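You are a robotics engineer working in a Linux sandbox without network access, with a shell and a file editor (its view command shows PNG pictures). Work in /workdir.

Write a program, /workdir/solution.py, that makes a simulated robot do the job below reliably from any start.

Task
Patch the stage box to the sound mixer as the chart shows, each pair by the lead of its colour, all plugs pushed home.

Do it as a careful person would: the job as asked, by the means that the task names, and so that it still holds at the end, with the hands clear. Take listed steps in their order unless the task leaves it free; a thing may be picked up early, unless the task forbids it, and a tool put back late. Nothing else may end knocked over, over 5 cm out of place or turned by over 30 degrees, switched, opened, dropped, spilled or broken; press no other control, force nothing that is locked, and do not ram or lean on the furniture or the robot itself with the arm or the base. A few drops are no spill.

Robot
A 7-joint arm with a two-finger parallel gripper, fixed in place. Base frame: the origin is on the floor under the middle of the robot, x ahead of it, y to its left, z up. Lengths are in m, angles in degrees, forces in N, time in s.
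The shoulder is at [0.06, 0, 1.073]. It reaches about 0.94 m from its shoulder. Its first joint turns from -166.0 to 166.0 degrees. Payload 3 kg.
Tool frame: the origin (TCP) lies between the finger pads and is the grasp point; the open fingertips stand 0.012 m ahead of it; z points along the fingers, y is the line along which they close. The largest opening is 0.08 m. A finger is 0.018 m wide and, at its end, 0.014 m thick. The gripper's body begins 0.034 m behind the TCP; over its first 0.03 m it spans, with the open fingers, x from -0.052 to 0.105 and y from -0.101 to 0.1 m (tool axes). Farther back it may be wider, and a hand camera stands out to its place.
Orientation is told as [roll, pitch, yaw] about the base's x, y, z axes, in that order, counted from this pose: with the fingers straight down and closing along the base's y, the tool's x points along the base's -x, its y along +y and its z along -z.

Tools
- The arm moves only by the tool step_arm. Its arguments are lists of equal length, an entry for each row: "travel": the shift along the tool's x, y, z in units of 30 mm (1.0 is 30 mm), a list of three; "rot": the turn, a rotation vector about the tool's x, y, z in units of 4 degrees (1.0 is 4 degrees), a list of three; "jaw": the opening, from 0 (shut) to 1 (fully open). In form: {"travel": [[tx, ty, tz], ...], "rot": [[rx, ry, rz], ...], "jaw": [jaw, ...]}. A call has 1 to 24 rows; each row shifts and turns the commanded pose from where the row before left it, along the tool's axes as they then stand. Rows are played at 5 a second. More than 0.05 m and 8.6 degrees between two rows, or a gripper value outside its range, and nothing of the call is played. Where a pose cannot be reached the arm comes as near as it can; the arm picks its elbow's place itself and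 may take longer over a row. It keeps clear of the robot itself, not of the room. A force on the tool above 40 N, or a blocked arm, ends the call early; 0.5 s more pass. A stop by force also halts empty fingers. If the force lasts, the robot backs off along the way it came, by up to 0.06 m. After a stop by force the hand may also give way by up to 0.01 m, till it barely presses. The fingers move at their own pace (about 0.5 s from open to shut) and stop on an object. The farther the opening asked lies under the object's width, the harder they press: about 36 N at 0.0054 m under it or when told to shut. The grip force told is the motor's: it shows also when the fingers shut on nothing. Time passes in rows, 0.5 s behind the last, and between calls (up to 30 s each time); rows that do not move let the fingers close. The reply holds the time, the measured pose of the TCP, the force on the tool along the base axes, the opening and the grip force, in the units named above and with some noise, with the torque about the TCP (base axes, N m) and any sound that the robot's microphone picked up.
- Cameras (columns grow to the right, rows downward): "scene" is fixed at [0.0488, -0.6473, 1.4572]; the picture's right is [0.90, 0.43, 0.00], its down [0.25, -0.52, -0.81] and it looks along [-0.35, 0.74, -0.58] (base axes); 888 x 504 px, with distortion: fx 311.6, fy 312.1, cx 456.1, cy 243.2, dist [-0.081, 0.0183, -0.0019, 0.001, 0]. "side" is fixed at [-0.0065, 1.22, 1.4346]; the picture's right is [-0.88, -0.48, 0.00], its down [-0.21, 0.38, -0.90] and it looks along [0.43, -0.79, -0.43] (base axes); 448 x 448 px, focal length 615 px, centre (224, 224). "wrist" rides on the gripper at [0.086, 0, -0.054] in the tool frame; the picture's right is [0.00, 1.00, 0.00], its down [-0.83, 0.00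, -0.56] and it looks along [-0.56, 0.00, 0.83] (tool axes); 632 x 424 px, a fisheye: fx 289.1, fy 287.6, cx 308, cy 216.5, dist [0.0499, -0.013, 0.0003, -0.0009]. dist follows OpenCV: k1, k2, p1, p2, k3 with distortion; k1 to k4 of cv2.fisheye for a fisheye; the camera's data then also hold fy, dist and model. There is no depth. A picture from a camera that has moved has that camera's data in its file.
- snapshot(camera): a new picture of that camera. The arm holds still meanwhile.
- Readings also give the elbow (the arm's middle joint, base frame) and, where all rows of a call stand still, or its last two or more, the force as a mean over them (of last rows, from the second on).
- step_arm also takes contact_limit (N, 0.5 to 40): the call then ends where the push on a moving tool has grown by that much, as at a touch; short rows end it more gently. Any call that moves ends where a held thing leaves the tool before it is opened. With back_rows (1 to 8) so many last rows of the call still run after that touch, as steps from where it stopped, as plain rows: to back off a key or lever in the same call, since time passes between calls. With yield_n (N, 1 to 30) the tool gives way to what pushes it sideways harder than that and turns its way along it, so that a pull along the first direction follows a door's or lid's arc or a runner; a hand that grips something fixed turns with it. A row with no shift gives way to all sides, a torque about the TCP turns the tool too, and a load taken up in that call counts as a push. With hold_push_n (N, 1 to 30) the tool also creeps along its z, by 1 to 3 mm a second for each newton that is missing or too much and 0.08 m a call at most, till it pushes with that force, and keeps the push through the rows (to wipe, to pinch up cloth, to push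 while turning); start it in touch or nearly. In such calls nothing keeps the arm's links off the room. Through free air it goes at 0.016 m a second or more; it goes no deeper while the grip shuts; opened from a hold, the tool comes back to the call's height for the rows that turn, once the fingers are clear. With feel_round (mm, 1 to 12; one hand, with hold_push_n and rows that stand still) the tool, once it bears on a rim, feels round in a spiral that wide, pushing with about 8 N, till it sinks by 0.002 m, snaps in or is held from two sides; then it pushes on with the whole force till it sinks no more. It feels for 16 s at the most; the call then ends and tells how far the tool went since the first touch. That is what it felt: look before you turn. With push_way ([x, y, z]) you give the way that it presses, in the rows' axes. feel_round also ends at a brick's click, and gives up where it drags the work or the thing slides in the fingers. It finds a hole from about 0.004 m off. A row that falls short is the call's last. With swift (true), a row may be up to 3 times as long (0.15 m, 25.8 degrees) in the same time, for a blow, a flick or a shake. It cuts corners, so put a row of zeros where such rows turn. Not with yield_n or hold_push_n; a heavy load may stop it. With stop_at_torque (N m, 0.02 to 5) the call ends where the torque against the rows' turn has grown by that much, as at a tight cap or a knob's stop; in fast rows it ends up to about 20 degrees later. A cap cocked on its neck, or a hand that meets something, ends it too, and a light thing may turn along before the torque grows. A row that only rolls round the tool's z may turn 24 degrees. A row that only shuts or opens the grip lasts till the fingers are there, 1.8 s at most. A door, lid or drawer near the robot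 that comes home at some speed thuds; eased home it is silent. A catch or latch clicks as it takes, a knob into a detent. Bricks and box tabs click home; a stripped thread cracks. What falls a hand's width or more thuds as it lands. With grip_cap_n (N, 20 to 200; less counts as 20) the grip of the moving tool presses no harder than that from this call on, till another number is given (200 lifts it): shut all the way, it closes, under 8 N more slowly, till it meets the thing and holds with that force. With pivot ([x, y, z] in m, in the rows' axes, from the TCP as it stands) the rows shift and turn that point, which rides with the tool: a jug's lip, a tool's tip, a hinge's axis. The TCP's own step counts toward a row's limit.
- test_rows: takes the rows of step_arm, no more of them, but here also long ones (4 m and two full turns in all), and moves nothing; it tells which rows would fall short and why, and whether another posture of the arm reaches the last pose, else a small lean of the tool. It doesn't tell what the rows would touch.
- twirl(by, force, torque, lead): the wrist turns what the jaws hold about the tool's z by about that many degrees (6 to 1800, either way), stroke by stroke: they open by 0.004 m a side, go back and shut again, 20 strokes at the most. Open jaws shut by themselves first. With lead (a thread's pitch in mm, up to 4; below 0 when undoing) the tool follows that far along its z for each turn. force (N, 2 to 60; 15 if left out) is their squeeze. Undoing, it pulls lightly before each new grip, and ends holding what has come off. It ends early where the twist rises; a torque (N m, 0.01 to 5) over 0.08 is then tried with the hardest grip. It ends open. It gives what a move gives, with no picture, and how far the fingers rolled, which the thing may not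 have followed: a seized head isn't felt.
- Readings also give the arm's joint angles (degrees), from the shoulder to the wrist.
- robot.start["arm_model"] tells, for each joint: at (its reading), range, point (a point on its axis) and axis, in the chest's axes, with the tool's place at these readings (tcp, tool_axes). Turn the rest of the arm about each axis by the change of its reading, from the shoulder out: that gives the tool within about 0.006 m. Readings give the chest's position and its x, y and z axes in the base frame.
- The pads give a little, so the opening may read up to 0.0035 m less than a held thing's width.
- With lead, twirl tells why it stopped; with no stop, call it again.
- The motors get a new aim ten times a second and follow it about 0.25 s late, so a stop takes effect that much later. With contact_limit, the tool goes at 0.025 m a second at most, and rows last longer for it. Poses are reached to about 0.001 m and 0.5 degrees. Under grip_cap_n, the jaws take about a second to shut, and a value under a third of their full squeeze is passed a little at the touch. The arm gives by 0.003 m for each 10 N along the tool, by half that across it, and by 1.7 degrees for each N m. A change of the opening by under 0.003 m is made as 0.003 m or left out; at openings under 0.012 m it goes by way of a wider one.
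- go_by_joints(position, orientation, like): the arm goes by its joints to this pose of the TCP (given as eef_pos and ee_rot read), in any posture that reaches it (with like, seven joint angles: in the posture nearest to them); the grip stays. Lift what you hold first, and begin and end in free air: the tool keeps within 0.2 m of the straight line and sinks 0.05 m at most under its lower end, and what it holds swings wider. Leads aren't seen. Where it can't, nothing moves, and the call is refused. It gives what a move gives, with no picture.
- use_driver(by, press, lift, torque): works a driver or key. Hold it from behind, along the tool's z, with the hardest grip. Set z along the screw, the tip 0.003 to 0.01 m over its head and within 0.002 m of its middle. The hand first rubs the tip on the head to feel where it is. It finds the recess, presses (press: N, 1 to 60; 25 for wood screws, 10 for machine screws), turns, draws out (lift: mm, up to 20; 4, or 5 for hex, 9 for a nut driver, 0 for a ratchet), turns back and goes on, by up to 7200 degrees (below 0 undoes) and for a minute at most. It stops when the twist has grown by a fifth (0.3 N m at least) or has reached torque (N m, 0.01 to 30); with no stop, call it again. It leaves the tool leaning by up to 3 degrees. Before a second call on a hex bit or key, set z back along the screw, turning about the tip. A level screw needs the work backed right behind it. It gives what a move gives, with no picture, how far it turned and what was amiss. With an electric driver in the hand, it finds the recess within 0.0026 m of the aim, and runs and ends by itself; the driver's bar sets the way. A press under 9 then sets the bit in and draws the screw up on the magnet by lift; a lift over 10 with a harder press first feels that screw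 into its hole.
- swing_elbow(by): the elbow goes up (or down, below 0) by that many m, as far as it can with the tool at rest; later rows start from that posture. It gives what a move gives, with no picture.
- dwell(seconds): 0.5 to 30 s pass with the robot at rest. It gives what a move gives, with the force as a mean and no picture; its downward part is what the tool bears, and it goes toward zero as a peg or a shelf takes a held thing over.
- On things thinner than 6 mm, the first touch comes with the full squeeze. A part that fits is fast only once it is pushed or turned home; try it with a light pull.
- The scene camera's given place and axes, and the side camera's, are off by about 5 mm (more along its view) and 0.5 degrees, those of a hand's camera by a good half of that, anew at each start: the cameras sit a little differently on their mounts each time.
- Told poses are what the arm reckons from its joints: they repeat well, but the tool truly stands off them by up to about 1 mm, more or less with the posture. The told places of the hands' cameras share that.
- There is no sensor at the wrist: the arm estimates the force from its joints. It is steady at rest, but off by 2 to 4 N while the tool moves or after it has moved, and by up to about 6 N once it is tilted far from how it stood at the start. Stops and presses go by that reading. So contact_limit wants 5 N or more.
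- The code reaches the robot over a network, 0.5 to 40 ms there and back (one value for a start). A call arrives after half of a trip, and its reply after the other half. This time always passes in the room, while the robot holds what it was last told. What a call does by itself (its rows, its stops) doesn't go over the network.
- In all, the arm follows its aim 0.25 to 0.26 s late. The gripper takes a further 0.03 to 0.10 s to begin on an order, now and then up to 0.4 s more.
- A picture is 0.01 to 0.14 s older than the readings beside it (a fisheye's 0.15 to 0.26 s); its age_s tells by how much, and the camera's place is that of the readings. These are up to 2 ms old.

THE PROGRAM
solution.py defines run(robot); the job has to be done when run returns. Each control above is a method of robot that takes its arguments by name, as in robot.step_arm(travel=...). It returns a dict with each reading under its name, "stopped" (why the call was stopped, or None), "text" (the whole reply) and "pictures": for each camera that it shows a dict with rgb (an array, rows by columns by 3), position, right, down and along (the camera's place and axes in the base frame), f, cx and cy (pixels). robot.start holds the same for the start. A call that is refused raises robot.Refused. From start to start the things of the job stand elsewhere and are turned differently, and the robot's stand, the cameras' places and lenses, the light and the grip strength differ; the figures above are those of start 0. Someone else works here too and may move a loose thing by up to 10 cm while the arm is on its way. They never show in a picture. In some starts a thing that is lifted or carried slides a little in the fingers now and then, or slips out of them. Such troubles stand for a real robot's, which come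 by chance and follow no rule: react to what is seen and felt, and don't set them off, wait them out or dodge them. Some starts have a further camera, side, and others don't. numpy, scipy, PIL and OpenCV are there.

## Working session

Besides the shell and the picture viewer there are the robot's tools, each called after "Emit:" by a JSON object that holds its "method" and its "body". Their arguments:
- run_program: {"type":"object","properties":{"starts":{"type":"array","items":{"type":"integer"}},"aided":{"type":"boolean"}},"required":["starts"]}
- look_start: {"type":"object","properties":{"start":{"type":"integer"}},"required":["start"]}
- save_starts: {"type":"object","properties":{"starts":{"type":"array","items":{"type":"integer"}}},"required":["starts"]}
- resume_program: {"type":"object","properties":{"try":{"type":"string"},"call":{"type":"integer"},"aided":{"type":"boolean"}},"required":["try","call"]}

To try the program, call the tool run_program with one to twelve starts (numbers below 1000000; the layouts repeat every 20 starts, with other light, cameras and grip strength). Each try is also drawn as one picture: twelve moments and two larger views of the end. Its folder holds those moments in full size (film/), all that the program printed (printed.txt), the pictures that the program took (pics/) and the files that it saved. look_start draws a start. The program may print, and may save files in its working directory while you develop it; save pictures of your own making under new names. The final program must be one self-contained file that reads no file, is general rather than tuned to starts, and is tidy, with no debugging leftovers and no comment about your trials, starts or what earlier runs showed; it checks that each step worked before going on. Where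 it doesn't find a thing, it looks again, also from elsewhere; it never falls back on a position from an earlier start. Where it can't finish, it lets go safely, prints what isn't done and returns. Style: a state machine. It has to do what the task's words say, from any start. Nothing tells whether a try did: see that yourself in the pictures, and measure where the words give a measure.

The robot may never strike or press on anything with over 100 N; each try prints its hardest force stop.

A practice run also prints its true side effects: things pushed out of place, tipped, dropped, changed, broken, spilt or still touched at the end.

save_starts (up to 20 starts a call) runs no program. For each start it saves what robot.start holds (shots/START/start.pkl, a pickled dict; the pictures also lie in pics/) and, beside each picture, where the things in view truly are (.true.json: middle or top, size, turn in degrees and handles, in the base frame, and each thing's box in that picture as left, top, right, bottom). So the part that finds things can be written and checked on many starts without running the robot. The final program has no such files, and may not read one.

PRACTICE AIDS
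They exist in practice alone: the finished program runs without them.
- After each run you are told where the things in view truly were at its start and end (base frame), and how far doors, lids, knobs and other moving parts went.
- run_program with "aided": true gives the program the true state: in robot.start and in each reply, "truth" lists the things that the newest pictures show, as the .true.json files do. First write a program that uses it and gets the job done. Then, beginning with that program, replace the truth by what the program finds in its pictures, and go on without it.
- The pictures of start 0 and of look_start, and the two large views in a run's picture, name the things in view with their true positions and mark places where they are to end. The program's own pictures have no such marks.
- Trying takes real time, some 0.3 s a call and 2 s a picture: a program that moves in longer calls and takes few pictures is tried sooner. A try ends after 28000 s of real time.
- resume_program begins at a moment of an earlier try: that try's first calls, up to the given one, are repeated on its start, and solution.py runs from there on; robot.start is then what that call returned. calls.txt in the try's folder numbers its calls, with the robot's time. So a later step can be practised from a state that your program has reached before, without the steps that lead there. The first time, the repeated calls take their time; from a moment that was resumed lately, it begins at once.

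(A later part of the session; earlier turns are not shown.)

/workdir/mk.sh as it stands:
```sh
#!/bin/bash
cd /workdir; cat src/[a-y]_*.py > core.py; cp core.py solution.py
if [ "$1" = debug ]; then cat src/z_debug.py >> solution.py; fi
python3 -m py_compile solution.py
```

```bash
cd /workdir; for s in 1000 1001 1002 1003 1004 1005 1006 1007 1008 1009 1010 1011; do echo -n "$s: "; awk '/^inspect/{buf=""} /^  gap/{buf=buf" "$4} END{print buf}' runs/036_start$s/trace.txt; done; for s in 1000 1003; do echo == $s; grep -B7 '^put_back' runs/036_start$s/trace.txt | grep -v '^  pic' | cut -c1-210; done; grep -h 'heard=[a-z ,]*thud' runs/036_*/trace.txt | cut -c1-160
```

```text
1000:  -0.4 -0.2 0.1 0.2 1.1 0.8 0.1 0.4 -0.1 -0.1 -0.0 -0.6
1001:  0.2 -0.5 0.3 0.3 0.3 -0.1 0.4 0.6 -0.6 -0.4 -0.3 -0.7
1002:  0.1 -0.0 -0.1 -0.3 -0.1 -0.1 0.4 -0.1 0.1 -0.1 0.2 -0.4
1003:  0.2 0.4 0.5 0.1 0.0 -0.0 1.1 0.9 -0.0 -0.3 -0.1 -0.7
1004:  1.2 0.3 -0.3 -0.4 -0.5 0.2 0.0 -0.5 -0.1 -0.2 -0.3 -0.4
1005:  -0.2 -0.5 -0.7 -0.2 0.2 -0.2 1.1 0.8 -0.0 -0.1 0.6 0.2
1006:  -1.0 -0.6 -0.8 -0.1 0.2 -0.2 -0.0 0.2 -0.3 -0.2 0.5 0.5
1007:  -0.5 -0.6 -0.7 -0.4 -0.3 -0.3 0.4 -0.3 -0.2 0.8 0.5 0.5
1008:  -0.3 0.5 0.3 -0.2 0.5 0.6 0.9 0.6 0.3 -0.6 0.1 -0.6
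1009:  -0.7 -0.6 -0.6 -0.4 0.3 -0.0 -0.0 0.8 -0.0 -0.2 -0.2 0.5
1010:  -1.0 -0.9 -0.8 -0.3 -0.0 -0.4 0.3 0.0 -0.5 -0.3 -0.1 -0.4
1011:  -0.1 -0.4 -0.3 -0.2 0.2 0.1 0.2 -0.5 -0.6 -0.4 -0.9 -1.1
== 1000
  fit orange d[1.2, 0.3, -0.9] yaw-0.1 slope-0.5 z0.8285 s0.95
carry ('orange', 0) call176 t277
aim ('orange', 0) call178 t283
  fit orange d[1.1, -0.4, -0.6] yaw0.4 slope1.5 z0.7801 s0.90
  held [-3.1, -0.1, 12.2] [-0.9987  0.0053  0.0513] hole [-15.9, -111.7, -0.0]
put_back ('orange', 0) call179 t283
--
  fit red d[1.4, 0.2, -0.6] yaw-0.4 slope-0.5 z0.8300 s0.93
carry ('red', 1) call237 t371
aim ('red', 1) call239 t378
  fit red d[0.8, 0.1, -0.8] yaw0.1 slope2.1 z0.7794 s0.93
  held [-3.8, 0.3, 12.0] [-0.9991 -0.0051  0.0409] hole [14.1, 151.0, 0.0]
put_back ('red', 1) call240 t378
--
  fit white d[-0.4, 0.4, -0.6] yaw-0.2 slope-0.6 z0.8302 s0.88
carry ('white', 0) call319 t500
aim ('white', 0) call321 t507
  fit white d[4.5, -0.2, -1.7] yaw0.1 slope0.8 z0.7789 s0.83
  held [-5.4, 0.2, 12.7] [-0.998  -0.0023  0.0626] hole [-10.4, -190.4, 0.0]
put_back ('white', 0) call322 t507
== 1003
  fit yellow d[-0.0, 0.4, -0.0] yaw-0.1 slope0.0 z0.7469 s0.90
  fit yellow d[-0.1, 0.3, -0.2] yaw0.3 slope0.6 z0.7467 s0.90
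  place ('yellow', 0) DRAW_OUT grasp op0.044 yaw8 lean-0 roll0 room43.0 -> ([-373.2, 235.9], 6) 0.3s
  descend True miss[-0.4, -0.2, -0.8] F[-0.4, 0.5, 2.3]
  call61 t69 {'grip_cap_n': 20} F[-0.5, 0.6, 1.4] op0.0291 rot[0.4, 0.0, 46.9] heard=None stop=None 
  call62 t70 {'contact_limit': 7.5} F[-1.0, -0.3, -0.6] op0.0162 rot[-0.1, -0.2, 46.9] heard=None stop=stopped in row 2: the held thing left the tool; the commanded pose is now the measured one 
put_back ('yellow', 0) call62 t70
--
  fit white d[-0.4, 0.8, 0.2] yaw0.0 slope-0.5 z0.8288 s0.95
carry ('white', 0) call274 t396
aim ('white', 0) call276 t402
  fit white d[1.5, -0.1, -1.6] yaw0.3 slope2.2 z0.7783 s0.87
  held [-2.3, 0.7, 12.5] [-0.9994  0.0062  0.0339] hole [99.9, -156.5, 0.1]
put_back ('white', 0) call277 t402
```

```bash
cd /workdir; cat > ends.py <<'E'
# last four wrist pictures (the inspection's close views) of several runs
import sys,glob,cv2,numpy as np
rows=[]
for d in sys.argv[1:]:
    P=sorted(glob.glob(f'runs/{d}/pics/*wrist*.png'),key=lambda p:int(p.split('/')[-1].split('_')[0]))
    ims=[cv2.imread(P[i])[110:330,130:490] for i in (-5,-4,-2,-1)]
    ims=[cv2.rotate(np.clip(im*min(3,200/np.percentile(im,90)),0,255).astype(np.uint8),cv2.ROTATE_180) for im in ims]
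    r=np.hstack(ims); cv2.putText(r,d,(4,14),0,0.5,(255,0,255)); rows.append(r)
cv2.imwrite('view/ends.png',np.vstack(rows))
E
python3 ends.py 036_start100{0,1,2,3,4,5}
```

```text
(no output)
```

View /workdir/view/ends.png

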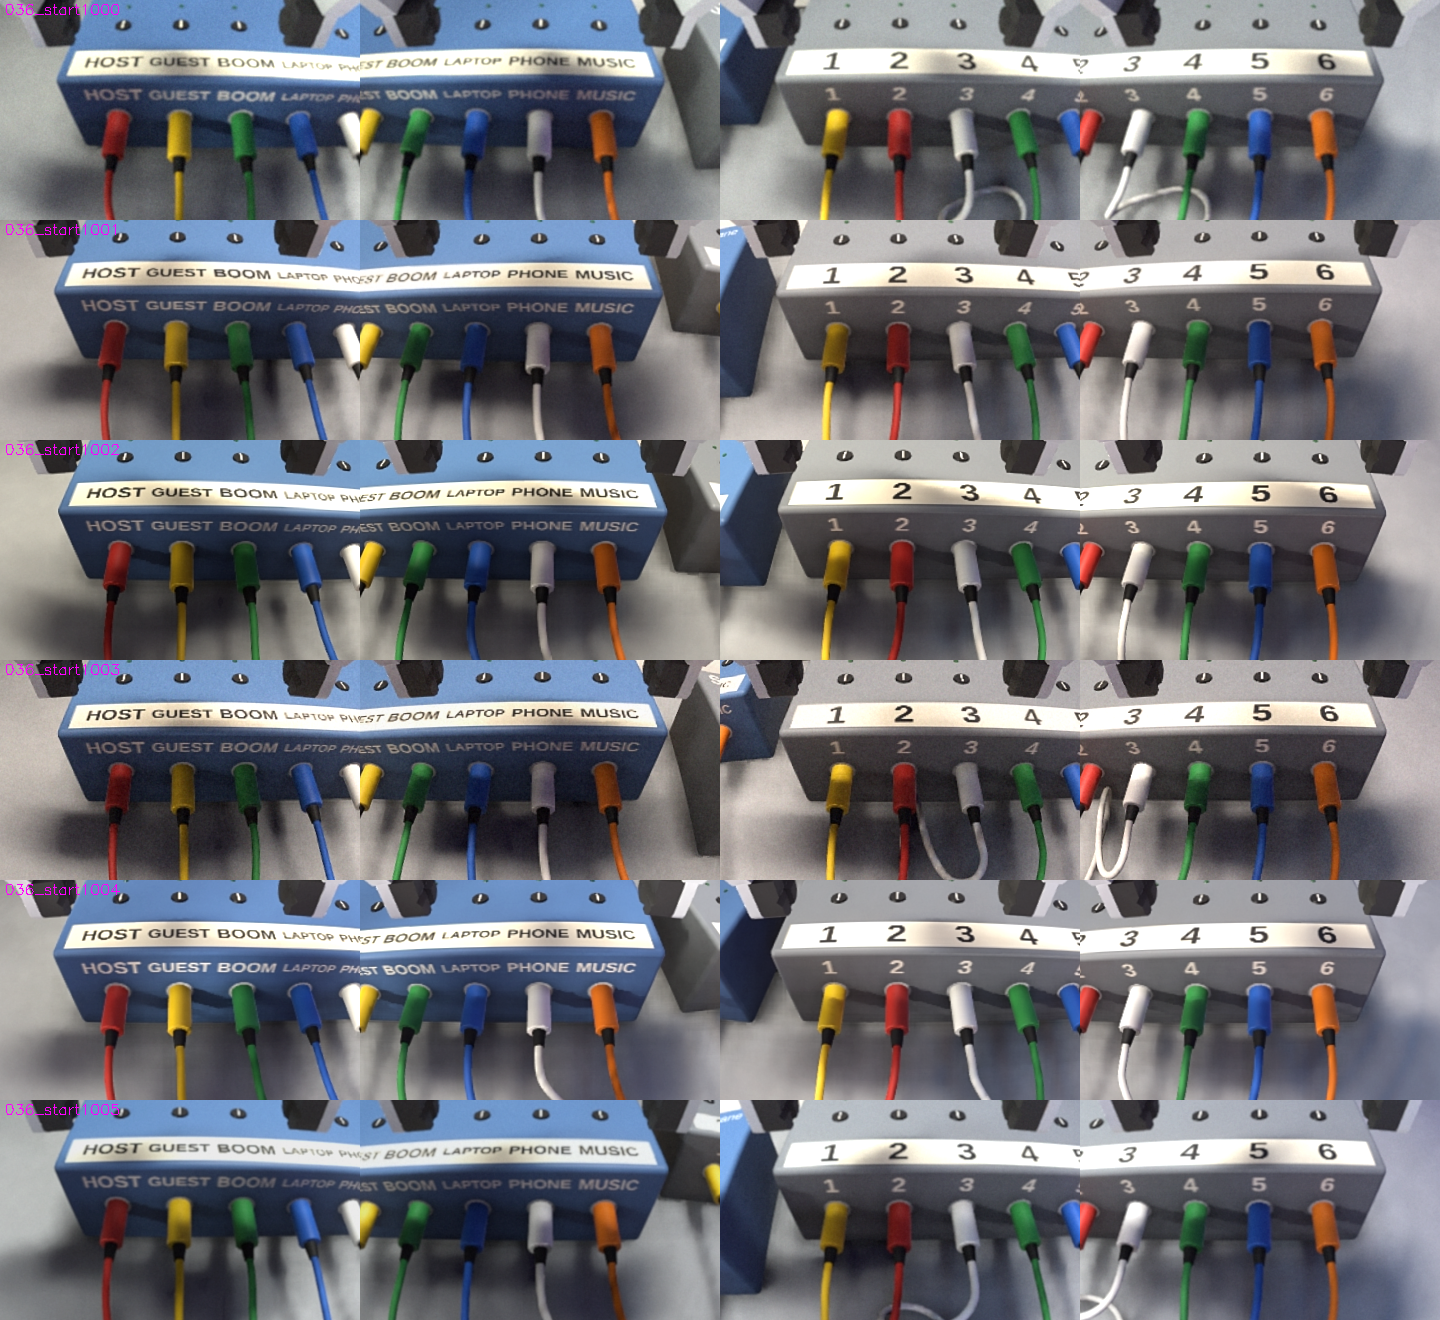

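```bash
cd /workdir; python3 - <<'E'
import glob,re,numpy as np
H=[]
for f in sorted(glob.glob('runs/036*/trace.txt')):
    L=open(f).read().split('\n'); out=[]
    for i,l in enumerate(L):
        if l.startswith('  held'):
            z=float(re.findall(r'[-\d.]+',l)[2]); nxt=L[i+1].split()[0]; out.append(f"{z}{'' if nxt=='insert' else '!'}")
    print(f.split('/')[1][4:],' '.join(out))
E
grep -c "heard=.*snap" runs/036*/trace.txt | tr '\n' ' '
```

```text
start1000 10.5 12.2! 12.0 12.0! 10.7 12.7! 10.2 11.0 11.4 7.2 9.7 11.2 11.5 9.4 9.8
start1001 10.2 9.9 9.8 10.4 10.1 10.2 10.1 8.9 9.9 8.5 10.4 9.1
start1002 10.0 11.6 9.5 10.0 10.6 9.6 9.5 8.7 10.2 10.0 9.5 10.6
start1003 9.5 9.7 9.9 12.5! 9.7 10.8 9.5 8.6 9.4 10.6 9.9 9.4 8.8
start1004 10.5 9.9 9.8 9.7 10.0 10.4 11.0 10.4 9.3 10.6 10.2 9.7
start1005 10.3 10.7 10.7 8.7 10.4 9.4 9.4 9.7 8.6 10.2 9.4 10.4
start1006 10.4 9.3 10.5 9.4 10.2 10.2 9.7 9.9 11.3 9.7 10.6 10.6
start1007 9.1 9.7 9.2 9.0 8.2 10.1 9.6 10.2 11.1 9.6 9.9 9.9
start1008 10.1 10.1 10.2 9.3 10.6 10.5 10.9 11.0 9.9 9.7 10.6 9.8
start1009 10.6 9.4 10.4 9.7 10.2 10.8 9.9 10.1 10.1 9.7 8.6 10.9
start1010 9.2 9.8 9.2 10.7 10.5 10.4 9.4 9.8 10.1 10.0 9.2 8.9
start1011 10.0 11.1 10.2 9.9 10.8 9.0 9.2 10.2 10.1 9.5 9.5 9.7
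runs/036_start1000/trace.txt:24 runs/036_start1001/trace.txt:24 runs/036_start1002/trace.txt:27 runs/036_start1003/trace.txt:28 runs/036_start1004/trace.txt:26 runs/036_start1005/trace.txt:24 runs/036_start1006/trace.txt:25 runs/036_start1007/trace.txt:25 runs/036_start1008/trace.txt:25 runs/036_start1009/trace.txt:26 runs/036_start1010/trace.txt:24 runs/036_start1011/trace.txt:24 
```

```bash
cd /workdir; ./mk.sh; wc -l solution.py; grep -nE "truth|open\(|pickle|debug|TODO|print\(" solution.py; md5sum solution.py; cp solution.py final_candidate.py; python3 ends.py 036_start10{06,07,08,09,10,11}
```

```text
1820 solution.py
1284:                print("The robot refused a call:", refusal)
1810:            print("Not done: no lead is plugged in, as the boxes or the chart could not be made out.")
1812:            print("All leads are plugged in as the chart shows.")
1815:                print(f"Not done: the {colour} lead is not home in the {('stage box', 'mixer')[box]}.")
d9543f50e7539ae0afa9040ff3e6cea7  solution.py
```

View /workdir/view/ends.png

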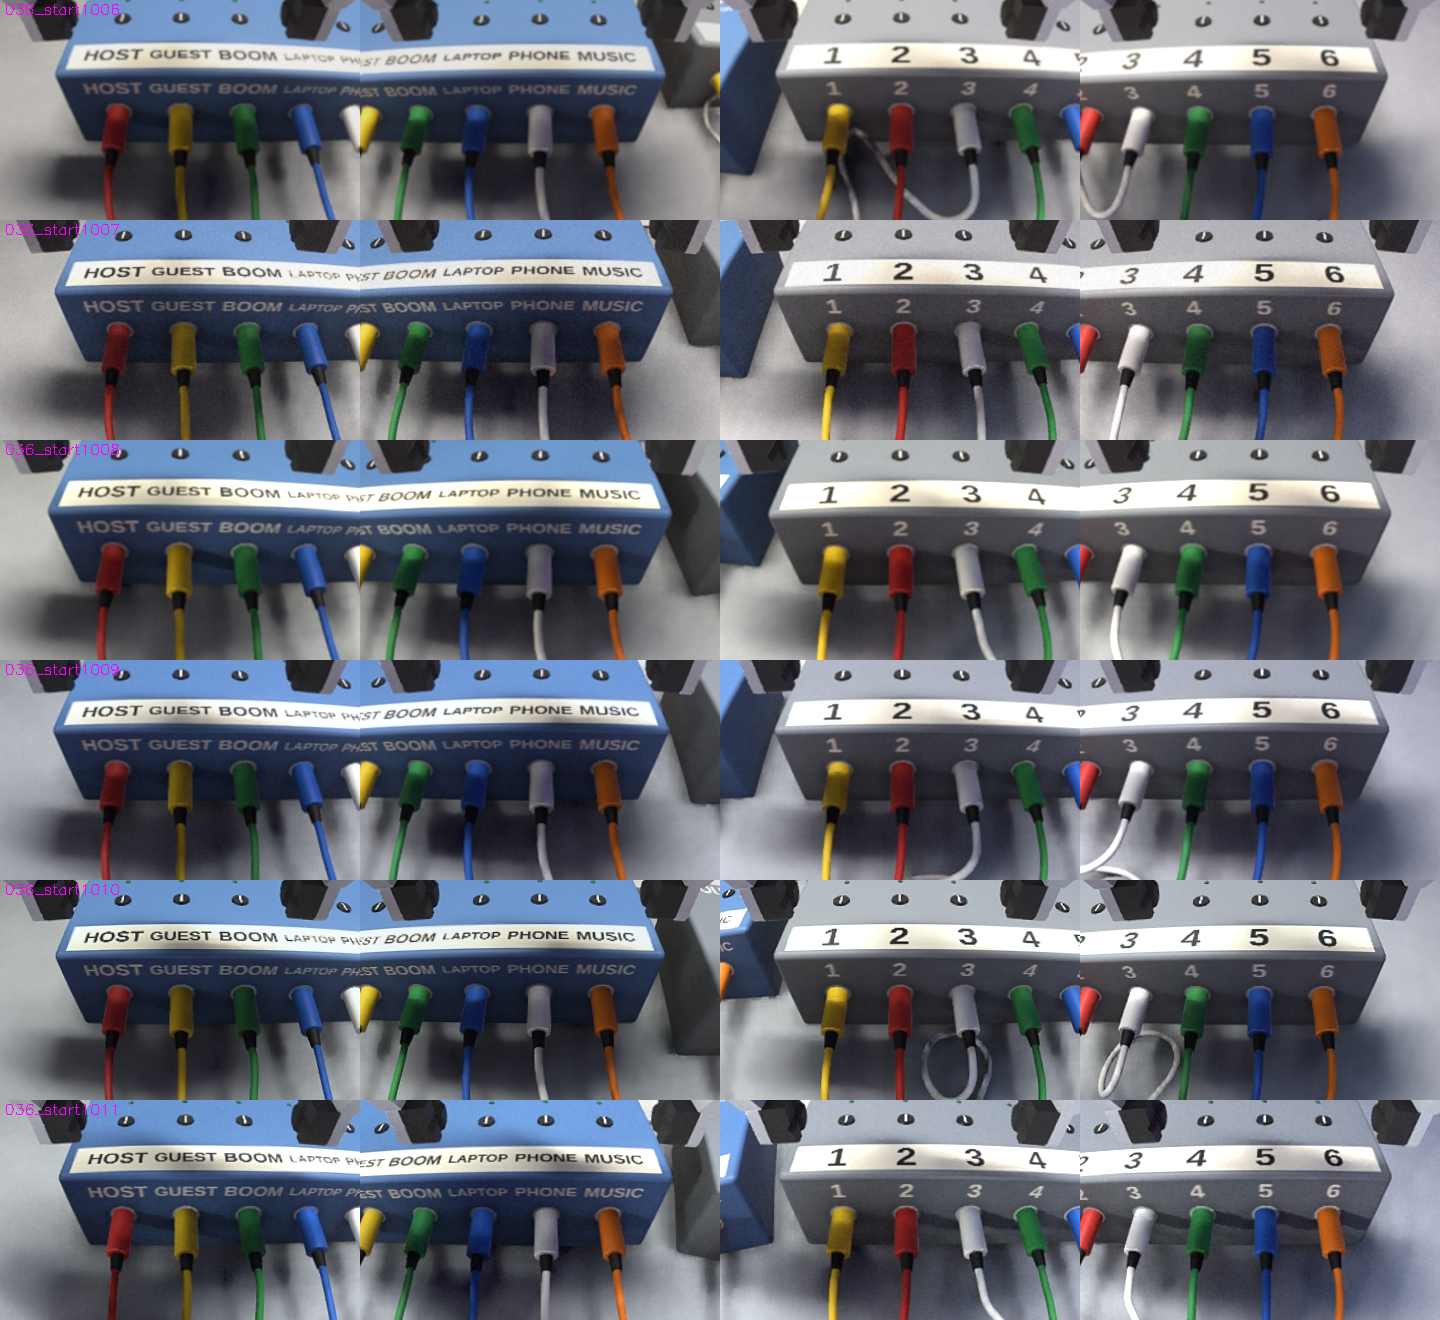

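Emit:
{"method": "run_program", "body": {"starts": [1012,1013,1014,1015,1016,1017,1018,1019,1020,1023,1027,1035], "aided": false}}

```text
start 1012: the program ran to its end; ended at 918 s after 648 calls; force stops 0; side effects: none; picture: runs/037_start1012/film.png
truly, at the start (base frame, m): red lead middle [0.506, 0.218, 0.743]; red plug middle [0.501, 0.508, 0.747], turned -179.0 degrees; red plug middle [0.513, -0.071, 0.747], turned 2.0 degrees; yellow lead middle [0.428, 0.119, 0.743]; yellow plug middle [0.436, 0.409, 0.747], turned 177.0 degrees; yellow plug middle [0.421, -0.17, 0.747], turned 1.0 degrees; green lead middle [0.6, 0.259, 0.743]; green plug middle [0.623, 0.548, 0.747], turned 175.0 degrees; green plug middle [0.579, -0.031, 0.747], turned -4.0 degrees; blue lead middle [0.489, 0.13, 0.743]; blue plug middle [0.489, 0.42, 0.747], turned 10.0 degrees; blue plug middle [0.489, -0.16, 0.747], turned 178.0 degrees; white lead middle [0.565, 0.058, 0.743]; white plug middle [0.557, 0.348, 0.747], turned 10.0 degrees; white plug middle [0.572, -0.232, 0.747], turned 14.0 degrees; orange lead middle [0.457, 0.229, 0.743]
truly, at the end (base frame, m): red lead middle [0.506, 0.263, 0.759]; red plug middle [0.623, 0.42, 0.78], turned -92.0 degrees; red plug middle [0.646, 0.08, 0.78], turned -106.0 degrees; yellow lead middle [0.494, 0.256, 0.76]; yellow plug middle [0.623, 0.38, 0.78], turned -72.0 degrees; yellow plug middle [0.654, 0.119, 0.78], turned 84.0 degrees; green lead middle [0.509, 0.192, 0.755]; green plug middle [0.624, 0.34, 0.78], turned -89.0 degrees; green plug middle [0.629, 0.002, 0.78], turned -105.0 degrees; blue lead middle [0.489, 0.136, 0.758]; blue plug middle [0.624, 0.3, 0.78], turned -77.0 degrees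; blue plug middle [0.621, -0.037, 0.78], turned -105.0 degrees; white lead middle [0.501, 0.116, 0.754]; white plug middle [0.625, 0.26, 0.78], turned -87.0 degrees; white plug middle [0.638, 0.041, 0.78], turned -102.0 degrees; orange lead middle [0.477, 0.083, 0.757]
All leads are plugged in as the chart shows.

start 1013: the program ran to its end; ended at 899 s after 660 calls; force stops 0; side effects: none; picture: runs/037_start1013/film.png
truly, at the start (base frame, m): red lead middle [0.287, 0.576, 0.743]; red plug middle [0.074, 0.773, 0.747], turned -133.0 degrees; red plug middle [0.502, 0.381, 0.747], turned 49.0 degrees; yellow lead middle [0.438, 0.378, 0.745]; yellow plug middle [0.203, 0.54, 0.747], turned 46.0 degrees; yellow plug middle [0.661, 0.2, 0.747], turned -139.0 degrees; green lead middle [0.338, 0.591, 0.745]; green plug middle [0.146, 0.805, 0.747], turned -132.0 degrees; green plug middle [0.481, 0.342, 0.747], turned 18.0 degrees; blue lead middle [0.392, 0.418, 0.743]; blue plug middle [0.2, 0.634, 0.747], turned 47.0 degrees; blue plug middle [0.585, 0.201, 0.747], turned -140.0 degrees; white lead middle [0.483, 0.469, 0.743]; white plug middle [0.263, 0.658, 0.747], turned 50.0 degrees; white plug middle [0.704, 0.281, 0.747], turned 123.0 degrees; orange lead middle [0.295, 0.471, 0.743]
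truly, at the end (base frame, m): red lead middle [0.282, 0.583, 0.758]; red plug middle [0.258, 0.777, 0.78], turned -39.0 degrees; red plug middle [0.498, 0.552, 0.78], turned -68.0 degrees; yellow lead middle [0.277, 0.566, 0.759]; yellow plug middle [0.289, 0.751, 0.78], turned 140.0 degrees; yellow plug middle [0.475, 0.585, 0.78], turned 126.0 degrees; green lead middle [0.34, 0.547, 0.764]; green plug middle [0.32, 0.726, 0.78], turned 140.0 degrees; green plug middle [0.545, 0.487, 0.78], turned 126.0 degrees; blue lead middle [0.37, 0.479, 0.757]; blue plug middle [0.351, 0.701, 0.78], turned 99.0 degrees; blue plug middle [0.568, 0.455, 0.78], turned -57.0 degrees; white lead middle [0.391, 0.475, 0.753]; white plug middle [0.382, 0.676, 0.78], turned 126.0 degrees; white plug middle [0.522, 0.52, 0.78], turned -56.0 degrees; orange lead middle [0.397, 0.44, 0.757]
All leads are plugged in as the chart shows.

start 1014: the program ran to its end; ended at 1143 s after 790 calls; force stops 1, the hardest at 40 N; side effects: none; picture: runs/037_start1014/film.png
truly, at the start (base frame, m): red lead middle [0.321, 0.435, 0.744]; red plug middle [0.112, 0.63, 0.747], turned -140.0 degrees; red plug middle [0.573, 0.303, 0.747], turned -11.0 degrees; yellow lead middle [0.265, 0.326, 0.743]; yellow plug middle [0.062, 0.533, 0.747], turned -137.0 degrees; yellow plug middle [0.47, 0.121, 0.747], turned 47.0 degrees; green lead middle [0.376, 0.466, 0.743]; green plug middle [0.168, 0.668, 0.747], turned -134.0 degrees; green plug middle [0.586, 0.266, 0.747], turned 48.0 degrees; blue lead middle [0.401, 0.315, 0.743]; blue plug middle [0.197, 0.52, 0.747], turned 49.0 degrees; blue plug middle [0.615, 0.118, 0.747], turned -136.0 degrees; white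 lead middle [0.423, 0.356, 0.743]; white plug middle [0.207, 0.549, 0.747], turned 52.0 degrees; white plug middle [0.638, 0.161, 0.747], turned -139.0 degrees; orange lead middle [0.311, 0.356, 0.743]
truly, at the end (base frame, m): red lead middle [0.276, 0.433, 0.758]; red plug middle [0.247, 0.646, 0.78], turned -28.0 degrees; red plug middle [0.487, 0.416, 0.78], turned -46.0 degrees; yellow lead middle [0.267, 0.427, 0.76]; yellow plug middle [0.277, 0.619, 0.78], turned -37.0 degrees; yellow plug middle [0.459, 0.444, 0.78], turned 142.0 degrees; green lead middle [0.337, 0.391, 0.75]; green plug middle [0.307, 0.593, 0.78], turned 136.0 degrees; green plug middle [0.579, 0.296, 0.747], turned -99.0 degrees; blue lead middle [0.364, 0.353, 0.759]; blue plug middle [0.337, 0.566, 0.78], turned 0.0 degrees; blue plug middle [0.571, 0.33, 0.78], turned -47.0 degrees; white lead middle [0.37, 0.371, 0.757]; white plug middle [0.367, 0.539, 0.78], turned -40.0 degrees; white plug middle [0.515, 0.387, 0.78], turned -45.0 degrees; orange lead middle [0.4, 0.305, 0.76]
Not done: the green lead is not home in the mixer.

start 1015: the program ran to its end; ended at 1029 s after 743 calls; force stops 1, the hardest at 40 N; side effects: none; picture: runs/037_start1015/film.png
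truly, at the start (base frame, m): red lead middle [0.383, 0.578, 0.744]; red plug middle [0.211, 0.811, 0.747], turned -144.0 degrees; red plug middle [0.589, 0.376, 0.747], turned 52.0 degrees; yellow lead middle [0.415, 0.315, 0.743]; yellow plug middle [0.215, 0.526, 0.747], turned -138.0 degrees; yellow plug middle [0.615, 0.105, 0.747], turned 46.0 degrees; green lead middle [0.381, 0.586, 0.743]; green plug middle [0.166, 0.78, 0.747], turned -133.0 degrees; green plug middle [0.61, 0.411, 0.747], turned 58.0 degrees; blue lead middle [0.411, 0.428, 0.743]; blue plug middle [0.198, 0.625, 0.747], turned 78.0 degrees; blue plug middle [0.594, 0.205, 0.747], turned -154.0 degrees; white lead middle [0.506, 0.387, 0.743]; white plug middle [0.321, 0.61, 0.747], turned -140.0 degrees; white plug middle [0.693, 0.167, 0.747], turned 37.0 degrees; orange lead middle [0.333, 0.435, 0.743]
truly, at the end (base frame, m): red lead middle [0.343, 0.524, 0.756]; red plug middle [0.3, 0.73, 0.78], turned -43.0 degrees; red plug middle [0.564, 0.491, 0.78], turned 130.0 degrees; yellow lead middle [0.33, 0.514, 0.759]; yellow plug middle [0.327, 0.701, 0.78], turned 126.0 degrees; yellow plug middle [0.54, 0.523, 0.78], turned 128.0 degrees; green lead middle [0.389, 0.473, 0.756]; green plug middle [0.355, 0.672, 0.78], turned -44.0 degrees; green plug middle [0.611, 0.427, 0.78], turned -65.0 degrees; blue lead middle [0.415, 0.43, 0.757]; blue plug middle [0.382, 0.643, 0.78], turned 82.0 degrees; blue plug middle [0.635, 0.395, 0.78], turned -56.0 degrees; white lead middle [0.433, 0.44, 0.757]; white plug middle [0.41, 0.614, 0.78], turned -26.0 degrees; white plug middle [0.587, 0.459, 0.78], turned -52.0 degrees; orange lead middle [0.446, 0.381, 0.757]
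All leads are plugged in as the chart shows.

start 1016: the program ran to its end; ended at 858 s after 625 calls; force stops 0; side effects: none; picture: runs/037_start1016/film.png
truly, at the start (base frame, m): red lead middle [0.279, 0.461, 0.743]; red plug middle [0.078, 0.67, 0.747], turned -136.0 degrees; red plug middle [0.481, 0.253, 0.747], turned 45.0 degrees; yellow lead middle [0.285, 0.312, 0.743]; yellow plug middle [0.074, 0.51, 0.747], turned -135.0 degrees; yellow plug middle [0.497, 0.114, 0.747], turned 49.0 degrees; green lead middle [0.319, 0.508, 0.743]; green plug middle [0.115, 0.713, 0.747], turned -135.0 degrees; green plug middle [0.526, 0.304, 0.747], turned 46.0 degrees; blue lead middle [0.334, 0.378, 0.743]; blue plug middle [0.126, 0.581, 0.747], turned 54.0 degrees; blue plug middle [0.541, 0.176, 0.747], turned -136.0 degrees; white lead middle [0.428, 0.349, 0.743]; white plug middle [0.227, 0.559, 0.747], turned 52.0 degrees; white plug middle [0.628, 0.14, 0.747], turned 56.0 degrees; orange lead middle [0.248, 0.408, 0.743]
truly, at the end (base frame, m): red lead middle [0.267, 0.448, 0.758]; red plug middle [0.222, 0.649, 0.78], turned -33.0 degrees; red plug middle [0.489, 0.426, 0.78], turned 141.0 degrees; yellow lead middle [0.263, 0.429, 0.758]; yellow plug middle [0.252, 0.623, 0.78], turned -39.0 degrees; yellow plug middle [0.459, 0.453, 0.78], turned 157.0 degrees; green lead middle [0.335, 0.397, 0.756]; green plug middle [0.282, 0.596, 0.78], turned -40.0 degrees; green plug middle [0.549, 0.374, 0.78], turned 140.0 degrees; blue lead middle [0.361, 0.362, 0.758]; blue plug middle [0.312, 0.569, 0.78], turned 134.0 degrees; blue plug middle [0.579, 0.347, 0.78], turned -43.0 degrees; white lead middle [0.378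, 0.382, 0.756]; white plug middle [0.342, 0.543, 0.78], turned -28.0 degrees; white plug middle [0.519, 0.4, 0.78], turned -39.0 degrees; orange lead middle [0.4, 0.314, 0.757]
All leads are plugged in as the chart shows.

start 1017: the program ran to its end; ended at 993 s after 724 calls; force stops 0; side effects: none; picture: runs/037_start1017/film.png
truly, at the start (base frame, m): red lead middle [0.404, 0.531, 0.743]; red plug middle [0.198, 0.735, 0.747], turned -135.0 degrees; red plug middle [0.612, 0.329, 0.747], turned 46.0 degrees; yellow lead middle [0.4, 0.413, 0.743]; yellow plug middle [0.196, 0.62, 0.747], turned -138.0 degrees; yellow plug middle [0.604, 0.208, 0.747], turned 56.0 degrees; green lead middle [0.464, 0.61, 0.744]; green plug middle [0.274, 0.829, 0.747], turned -139.0 degrees; green plug middle [0.616, 0.368, 0.747], turned 8.0 degrees; blue lead middle [0.481, 0.402, 0.743]; blue plug middle [0.278, 0.61, 0.747], turned 54.0 degrees; blue plug middle [0.681, 0.192, 0.747], turned -139.0 degrees; white lead middle [0.553, 0.485, 0.743]; white plug middle [0.328, 0.668, 0.747], turned -137.0 degrees; white plug middle [0.778, 0.302, 0.747], turned 52.0 degrees; orange lead middle [0.328, 0.511, 0.744]
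truly, at the end (base frame, m): red lead middle [0.395, 0.576, 0.759]; red plug middle [0.381, 0.782, 0.78], turned -61.0 degrees; red plug middle [0.61, 0.514, 0.78], turned 150.0 degrees; yellow lead middle [0.382, 0.562, 0.758]; yellow plug middle [0.401, 0.747, 0.78], turned -57.0 degrees; yellow plug middle [0.584, 0.545, 0.78], turned 144.0 degrees; green lead middle [0.443, 0.516, 0.757]; green plug middle [0.421, 0.713, 0.78], turned -58.0 degrees; green plug middle [0.662, 0.453, 0.78], turned 139.0 degrees; blue lead middle [0.468, 0.474, 0.757]; blue plug middle [0.441, 0.678, 0.78], turned -48.0 degrees; blue plug middle [0.688, 0.423, 0.78], turned -52.0 degrees; white lead middle [0.492, 0.509, 0.756]; white plug middle [0.461, 0.644, 0.78], turned 109.0 degrees; white plug middle [0.636, 0.484, 0.78], turned -50.0 degrees; orange lead middle [0.494, 0.416, 0.757]
All leads are plugged in as the chart shows.

start 1018: the program ran to its end; ended at 1175 s after 808 calls; force stops 0; side effects: none; picture: runs/037_start1018/film.png
truly, at the start (base frame, m): red lead middle [0.405, 0.518, 0.745]; red plug middle [0.232, 0.75, 0.747], turned 32.0 degrees; red plug middle [0.552, 0.273, 0.747], turned -141.0 degrees; yellow lead middle [0.421, 0.381, 0.743]; yellow plug middle [0.215, 0.585, 0.747], turned -139.0 degrees; yellow plug middle [0.628, 0.178, 0.747], turned 54.0 degrees; green lead middle [0.504, 0.536, 0.743]; green plug middle [0.3, 0.741, 0.747], turned -135.0 degrees; green plug middle [0.71, 0.332, 0.747], turned 46.0 degrees; blue lead middle [0.552, 0.386, 0.743]; blue plug middle [0.332, 0.575, 0.747], turned 63.0 degrees; blue plug middle [0.772, 0.198, 0.747], turned -134.0 degrees; white lead middle [0.487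, 0.481, 0.743]; white plug middle [0.294, 0.698, 0.747], turned 40.0 degrees; white plug middle [0.658, 0.249, 0.747], turned -145.0 degrees; orange lead middle [0.376, 0.507, 0.743]
truly, at the end (base frame, m): red lead middle [0.393, 0.539, 0.756]; red plug middle [0.351, 0.761, 0.78], turned 126.0 degrees; red plug middle [0.596, 0.497, 0.78], turned 141.0 degrees; yellow lead middle [0.376, 0.527, 0.757]; yellow plug middle [0.379, 0.732, 0.78], turned -43.0 degrees; yellow plug middle [0.565, 0.523, 0.78], turned 152.0 degrees; green lead middle [0.452, 0.489, 0.756]; green plug middle [0.406, 0.703, 0.78], turned 132.0 degrees; green plug middle [0.657, 0.446, 0.78], turned -42.0 degrees; blue lead middle [0.477, 0.456, 0.757]; blue plug middle [0.434, 0.674, 0.78], turned -41.0 degrees; blue plug middle [0.687, 0.42, 0.78], turned -42.0 degrees; white lead middle [0.435, 0.491, 0.761]; white plug middle [0.462, 0.646, 0.78], turned -45.0 degrees; white plug middle [0.626, 0.471, 0.78], turned -40.0 degrees; orange lead middle [0.512, 0.407, 0.758]
All leads are plugged in as the chart shows.

start 1019: the program ran to its end; ended at 1000 s after 712 calls; force stops 0; side effects: none; picture: runs/037_start1019/film.png
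truly, at the start (base frame, m): red lead middle [0.357, 0.532, 0.743]; red plug middle [0.159, 0.744, 0.747], turned -137.0 degrees; red plug middle [0.557, 0.322, 0.747], turned 44.0 degrees; yellow lead middle [0.326, 0.409, 0.743]; yellow plug middle [0.122, 0.615, 0.747], turned -137.0 degrees; yellow plug middle [0.53, 0.203, 0.747], turned 47.0 degrees; green lead middle [0.39, 0.577, 0.743]; green plug middle [0.196, 0.793, 0.747], turned -138.0 degrees; green plug middle [0.585, 0.363, 0.747], turned 43.0 degrees; blue lead middle [0.405, 0.419, 0.743]; blue plug middle [0.198, 0.623, 0.747], turned -137.0 degrees; blue plug middle [0.611, 0.215, 0.747], turned -139.0 degrees; white lead middle [0.492, 0.499, 0.743]; white plug middle [0.286, 0.703, 0.747], turned 54.0 degrees; white plug middle [0.698, 0.295, 0.747], turned 57.0 degrees; orange lead middle [0.308, 0.494, 0.743]
truly, at the end (base frame, m): red lead middle [0.326, 0.525, 0.758]; red plug middle [0.292, 0.741, 0.78], turned -37.0 degrees; red plug middle [0.535, 0.498, 0.78], turned -53.0 degrees; yellow lead middle [0.314, 0.52, 0.759]; yellow plug middle [0.322, 0.716, 0.78], turned -36.0 degrees; yellow plug middle [0.509, 0.529, 0.78], turned -69.0 degrees; green lead middle [0.371, 0.488, 0.758]; green plug middle [0.353, 0.69, 0.78], turned 138.0 degrees; green plug middle [0.586, 0.437, 0.78], turned 131.0 degrees; blue lead middle [0.408, 0.439, 0.761]; blue plug middle [0.383, 0.665, 0.78], turned 113.0 degrees; blue plug middle [0.612, 0.406, 0.78], turned -53.0 degrees; white lead middle [0.42, 0.43, 0.756]; white plug middle [0.414, 0.639, 0.78], turned -38.0 degrees; white plug middle [0.56, 0.467, 0.78], turned -51.0 degrees; orange lead middle [0.437, 0.4, 0.759]
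All leads are plugged in as the chart shows.

start 1020: the program ran to its end; ended at 1041 s after 746 calls; force stops 0; side effects: none; picture: runs/037_start1020/film.png
truly, at the start (base frame, m): red lead middle [0.538, 0.246, 0.743]; red plug middle [0.546, 0.536, 0.747], turned 178.0 degrees; red plug middle [0.531, -0.044, 0.747], turned -2.0 degrees; yellow lead middle [0.421, 0.11, 0.743]; yellow plug middle [0.43, 0.4, 0.747], turned 176.0 degrees; yellow plug middle [0.412, -0.18, 0.747], turned 2.0 degrees; green lead middle [0.611, 0.271, 0.743]; green plug middle [0.619, 0.561, 0.747], turned 177.0 degrees; green plug middle [0.617, -0.018, 0.747], turned 5.0 degrees; blue lead middle [0.468, 0.087, 0.744]; blue plug middle [0.481, 0.376, 0.747], turned 0.0 degrees; blue plug middle [0.459, -0.202, 0.747], turned -177.0 degrees; white lead middle [0.583, 0.093, 0.743]; white plug middle [0.604, 0.382, 0.747], turned -3.0 degrees; white plug middle [0.558, -0.196, 0.747], turned 175.0 degrees; orange lead middle [0.461, 0.205, 0.744]
truly, at the end (base frame, m): red lead middle [0.514, 0.243, 0.755]; red plug middle [0.632, 0.431, 0.78], turned -84.0 degrees; red plug middle [0.637, 0.077, 0.78], turned 112.0 degrees; yellow lead middle [0.494, 0.246, 0.757]; yellow plug middle [0.636, 0.391, 0.78], turned -81.0 degrees; yellow plug middle [0.634, 0.117, 0.78], turned 112.0 degrees; green lead middle [0.53, 0.176, 0.758]; green plug middle [0.64, 0.352, 0.78], turned -82.0 degrees; green plug middle [0.645, -0.003, 0.78], turned 97.0 degrees; blue lead middle [0.52, 0.125, 0.757]; blue plug middle [0.644, 0.312, 0.78], turned -83.0 degrees; blue plug middle [0.649, -0.043, 0.78], turned -85.0 degrees; white lead middle [0.57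, 0.117, 0.757]; white plug middle [0.648, 0.272, 0.78], turned -81.0 degrees; white plug middle [0.641, 0.037, 0.78], turned -83.0 degrees; orange lead middle [0.516, 0.068, 0.757]
All leads are plugged in as the chart shows.

start 1023: the program ran to its end; ended at 903 s after 658 calls; force stops 0; side effects: none; picture: runs/037_start1023/film.png
truly, at the start (base frame, m): red lead middle [0.422, 0.549, 0.743]; red plug middle [0.224, 0.761, 0.747], turned -137.0 degrees; red plug middle [0.621, 0.339, 0.747], turned 44.0 degrees; yellow lead middle [0.416, 0.385, 0.743]; yellow plug middle [0.204, 0.583, 0.747], turned -135.0 degrees; yellow plug middle [0.628, 0.188, 0.747], turned 51.0 degrees; green lead middle [0.459, 0.566, 0.743]; green plug middle [0.258, 0.775, 0.747], turned -137.0 degrees; green plug middle [0.661, 0.358, 0.747], turned 45.0 degrees; blue lead middle [0.475, 0.431, 0.744]; blue plug middle [0.255, 0.62, 0.747], turned 44.0 degrees; blue plug middle [0.689, 0.236, 0.747], turned -132.0 degrees; white lead middle [0.539, 0.449, 0.743]; white plug middle [0.339, 0.659, 0.747], turned 53.0 degrees; white plug middle [0.74, 0.24, 0.747], turned 56.0 degrees; orange lead middle [0.387, 0.49, 0.743]
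truly, at the end (base frame, m): red lead middle [0.393, 0.509, 0.756]; red plug middle [0.37, 0.722, 0.78], turned -35.0 degrees; red plug middle [0.6, 0.472, 0.78], turned 138.0 degrees; yellow lead middle [0.388, 0.495, 0.757]; yellow plug middle [0.402, 0.699, 0.78], turned -28.0 degrees; yellow plug middle [0.573, 0.501, 0.78], turned 144.0 degrees; green lead middle [0.458, 0.47, 0.755]; green plug middle [0.435, 0.675, 0.78], turned -34.0 degrees; green plug middle [0.656, 0.414, 0.78], turned 135.0 degrees; blue lead middle [0.482, 0.424, 0.759]; blue plug middle [0.467, 0.652, 0.78], turned -33.0 degrees; blue plug middle [0.683, 0.385, 0.78], turned -48.0 degrees; white lead middle [0.511, 0.419, 0.755]; white plug middle [0.5, 0.629, 0.78], turned 143.0 degrees; white plug middle [0.628, 0.443, 0.78], turned 134.0 degrees; orange lead middle [0.522, 0.383, 0.758]
All leads are plugged in as the chart shows.

start 1027: the program ran to its end; ended at 1097 s after 811 calls; force stops 2, the hardest at 40 N; side effects: none; picture: runs/037_start1027/film.png
truly, at the start (base frame, m): red lead middle [0.4, 0.561, 0.744]; red plug middle [0.243, 0.804, 0.747], turned -147.0 degrees; red plug middle [0.528, 0.304, 0.747], turned -1.0 degrees; yellow lead middle [0.385, 0.346, 0.743]; yellow plug middle [0.174, 0.545, 0.747], turned -135.0 degrees; yellow plug middle [0.597, 0.148, 0.747], turned 49.0 degrees; green lead middle [0.419, 0.518, 0.744]; green plug middle [0.2, 0.708, 0.747], turned -133.0 degrees; green plug middle [0.636, 0.326, 0.747], turned 48.0 degrees; blue lead middle [0.528, 0.376, 0.743]; blue plug middle [0.314, 0.56, 0.749], turned 125.0 degrees; blue plug middle [0.757, 0.202, 0.747], turned 54.0 degrees; white lead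 middle [0.481, 0.416, 0.744]; white plug middle [0.26, 0.589, 0.748], turned 75.0 degrees; white plug middle [0.682, 0.209, 0.747], turned -132.0 degrees; orange lead middle [0.352, 0.468, 0.743]
truly, at the end (base frame, m): red lead middle [0.382, 0.53, 0.757]; red plug middle [0.353, 0.746, 0.78], turned -53.0 degrees; red plug middle [0.588, 0.469, 0.78], turned 139.0 degrees; yellow lead middle [0.366, 0.513, 0.759]; yellow plug middle [0.376, 0.713, 0.78], turned -22.0 degrees; yellow plug middle [0.559, 0.496, 0.78], turned 140.0 degrees; green lead middle [0.437, 0.469, 0.76]; green plug middle [0.399, 0.68, 0.78], turned 125.0 degrees; green plug middle [0.648, 0.415, 0.78], turned 138.0 degrees; blue lead middle [0.463, 0.436, 0.757]; blue plug middle [0.421, 0.648, 0.78], turned -38.0 degrees; blue plug middle [0.677, 0.388, 0.78], turned -45.0 degrees; white lead middle [0.425, 0.43, 0.756]; white plug middle [0.444, 0.615, 0.78], turned -55.0 degrees; white plug middle [0.618, 0.442, 0.78], turned -43.0 degrees; orange lead middle [0.492, 0.38, 0.759]
All leads are plugged in as the chart shows.

start 1035: the program ran to its end; ended at 1021 s after 728 calls; force stops 0; side effects: none; picture: runs/037_start1035/film.png
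truly, at the start (base frame, m): red lead middle [0.383, 0.578, 0.744]; red plug middle [0.211, 0.811, 0.747], turned -144.0 degrees; red plug middle [0.589, 0.376, 0.747], turned 52.0 degrees; yellow lead middle [0.415, 0.315, 0.743]; yellow plug middle [0.215, 0.526, 0.747], turned -138.0 degrees; yellow plug middle [0.615, 0.105, 0.747], turned 46.0 degrees; green lead middle [0.381, 0.586, 0.743]; green plug middle [0.166, 0.78, 0.747], turned -133.0 degrees; green plug middle [0.61, 0.411, 0.747], turned 58.0 degrees; blue lead middle [0.411, 0.428, 0.743]; blue plug middle [0.198, 0.625, 0.747], turned 78.0 degrees; blue plug middle [0.594, 0.205, 0.747], turned -154.0 degrees; white lead middle [0.506, 0.387, 0.743]; white plug middle [0.321, 0.61, 0.747], turned -140.0 degrees; white plug middle [0.693, 0.167, 0.747], turned 37.0 degrees; orange lead middle [0.333, 0.435, 0.743]
truly, at the end (base frame, m): red lead middle [0.347, 0.532, 0.757]; red plug middle [0.306, 0.733, 0.78], turned -41.0 degrees; red plug middle [0.563, 0.49, 0.78], turned 129.0 degrees; yellow lead middle [0.334, 0.514, 0.758]; yellow plug middle [0.335, 0.706, 0.78], turned -31.0 degrees; yellow plug middle [0.539, 0.522, 0.78], turned 138.0 degrees; green lead middle [0.398, 0.472, 0.758]; green plug middle [0.364, 0.679, 0.78], turned 135.0 degrees; green plug middle [0.611, 0.426, 0.78], turned 128.0 degrees; blue lead middle [0.42, 0.431, 0.759]; blue plug middle [0.393, 0.651, 0.78], turned 62.0 degrees; blue plug middle [0.634, 0.394, 0.78], turned -57.0 degrees; white lead middle [0.431, 0.424, 0.757]; white plug middle [0.422, 0.624, 0.78], turned -41.0 degrees; white plug middle [0.587, 0.458, 0.78], turned -54.0 degrees; orange lead middle [0.452, 0.386, 0.757]
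All leads are plugged in as the chart shows.
```

```bash
cd /workdir; ./mk.sh debug; ls runs/037_start1014/pics | wc -l; grep -v "step_arm$\|snapshot$" runs/037_start10{14,15,27}/calls.txt | cut -c1-200
```

```text
280
runs/037_start1014/calls.txt:13 18.6 s go_by_joints
runs/037_start1014/calls.txt:37 44.9 s go_by_joints
runs/037_start1015/calls.txt:13 14.6 s go_by_joints
runs/037_start1015/calls.txt:37 40.1 s go_by_joints
runs/037_start1027/calls.txt:13 14.6 s go_by_joints
runs/037_start1027/calls.txt:78 106.1 s go_by_joints
runs/037_start1027/calls.txt:197 271.1 s go_by_joints
runs/037_start1027/calls.txt:301 417.1 s go_by_joints
runs/037_start1027/calls.txt:340 471.7 s go_by_joints
runs/037_start1027/calls.txt:404 562.7 s go_by_joints
runs/037_start1027/calls.txt:489 673.5 s go_by_joints
runs/037_start1027/calls.txt:594 819.7 s go_by_joints
```

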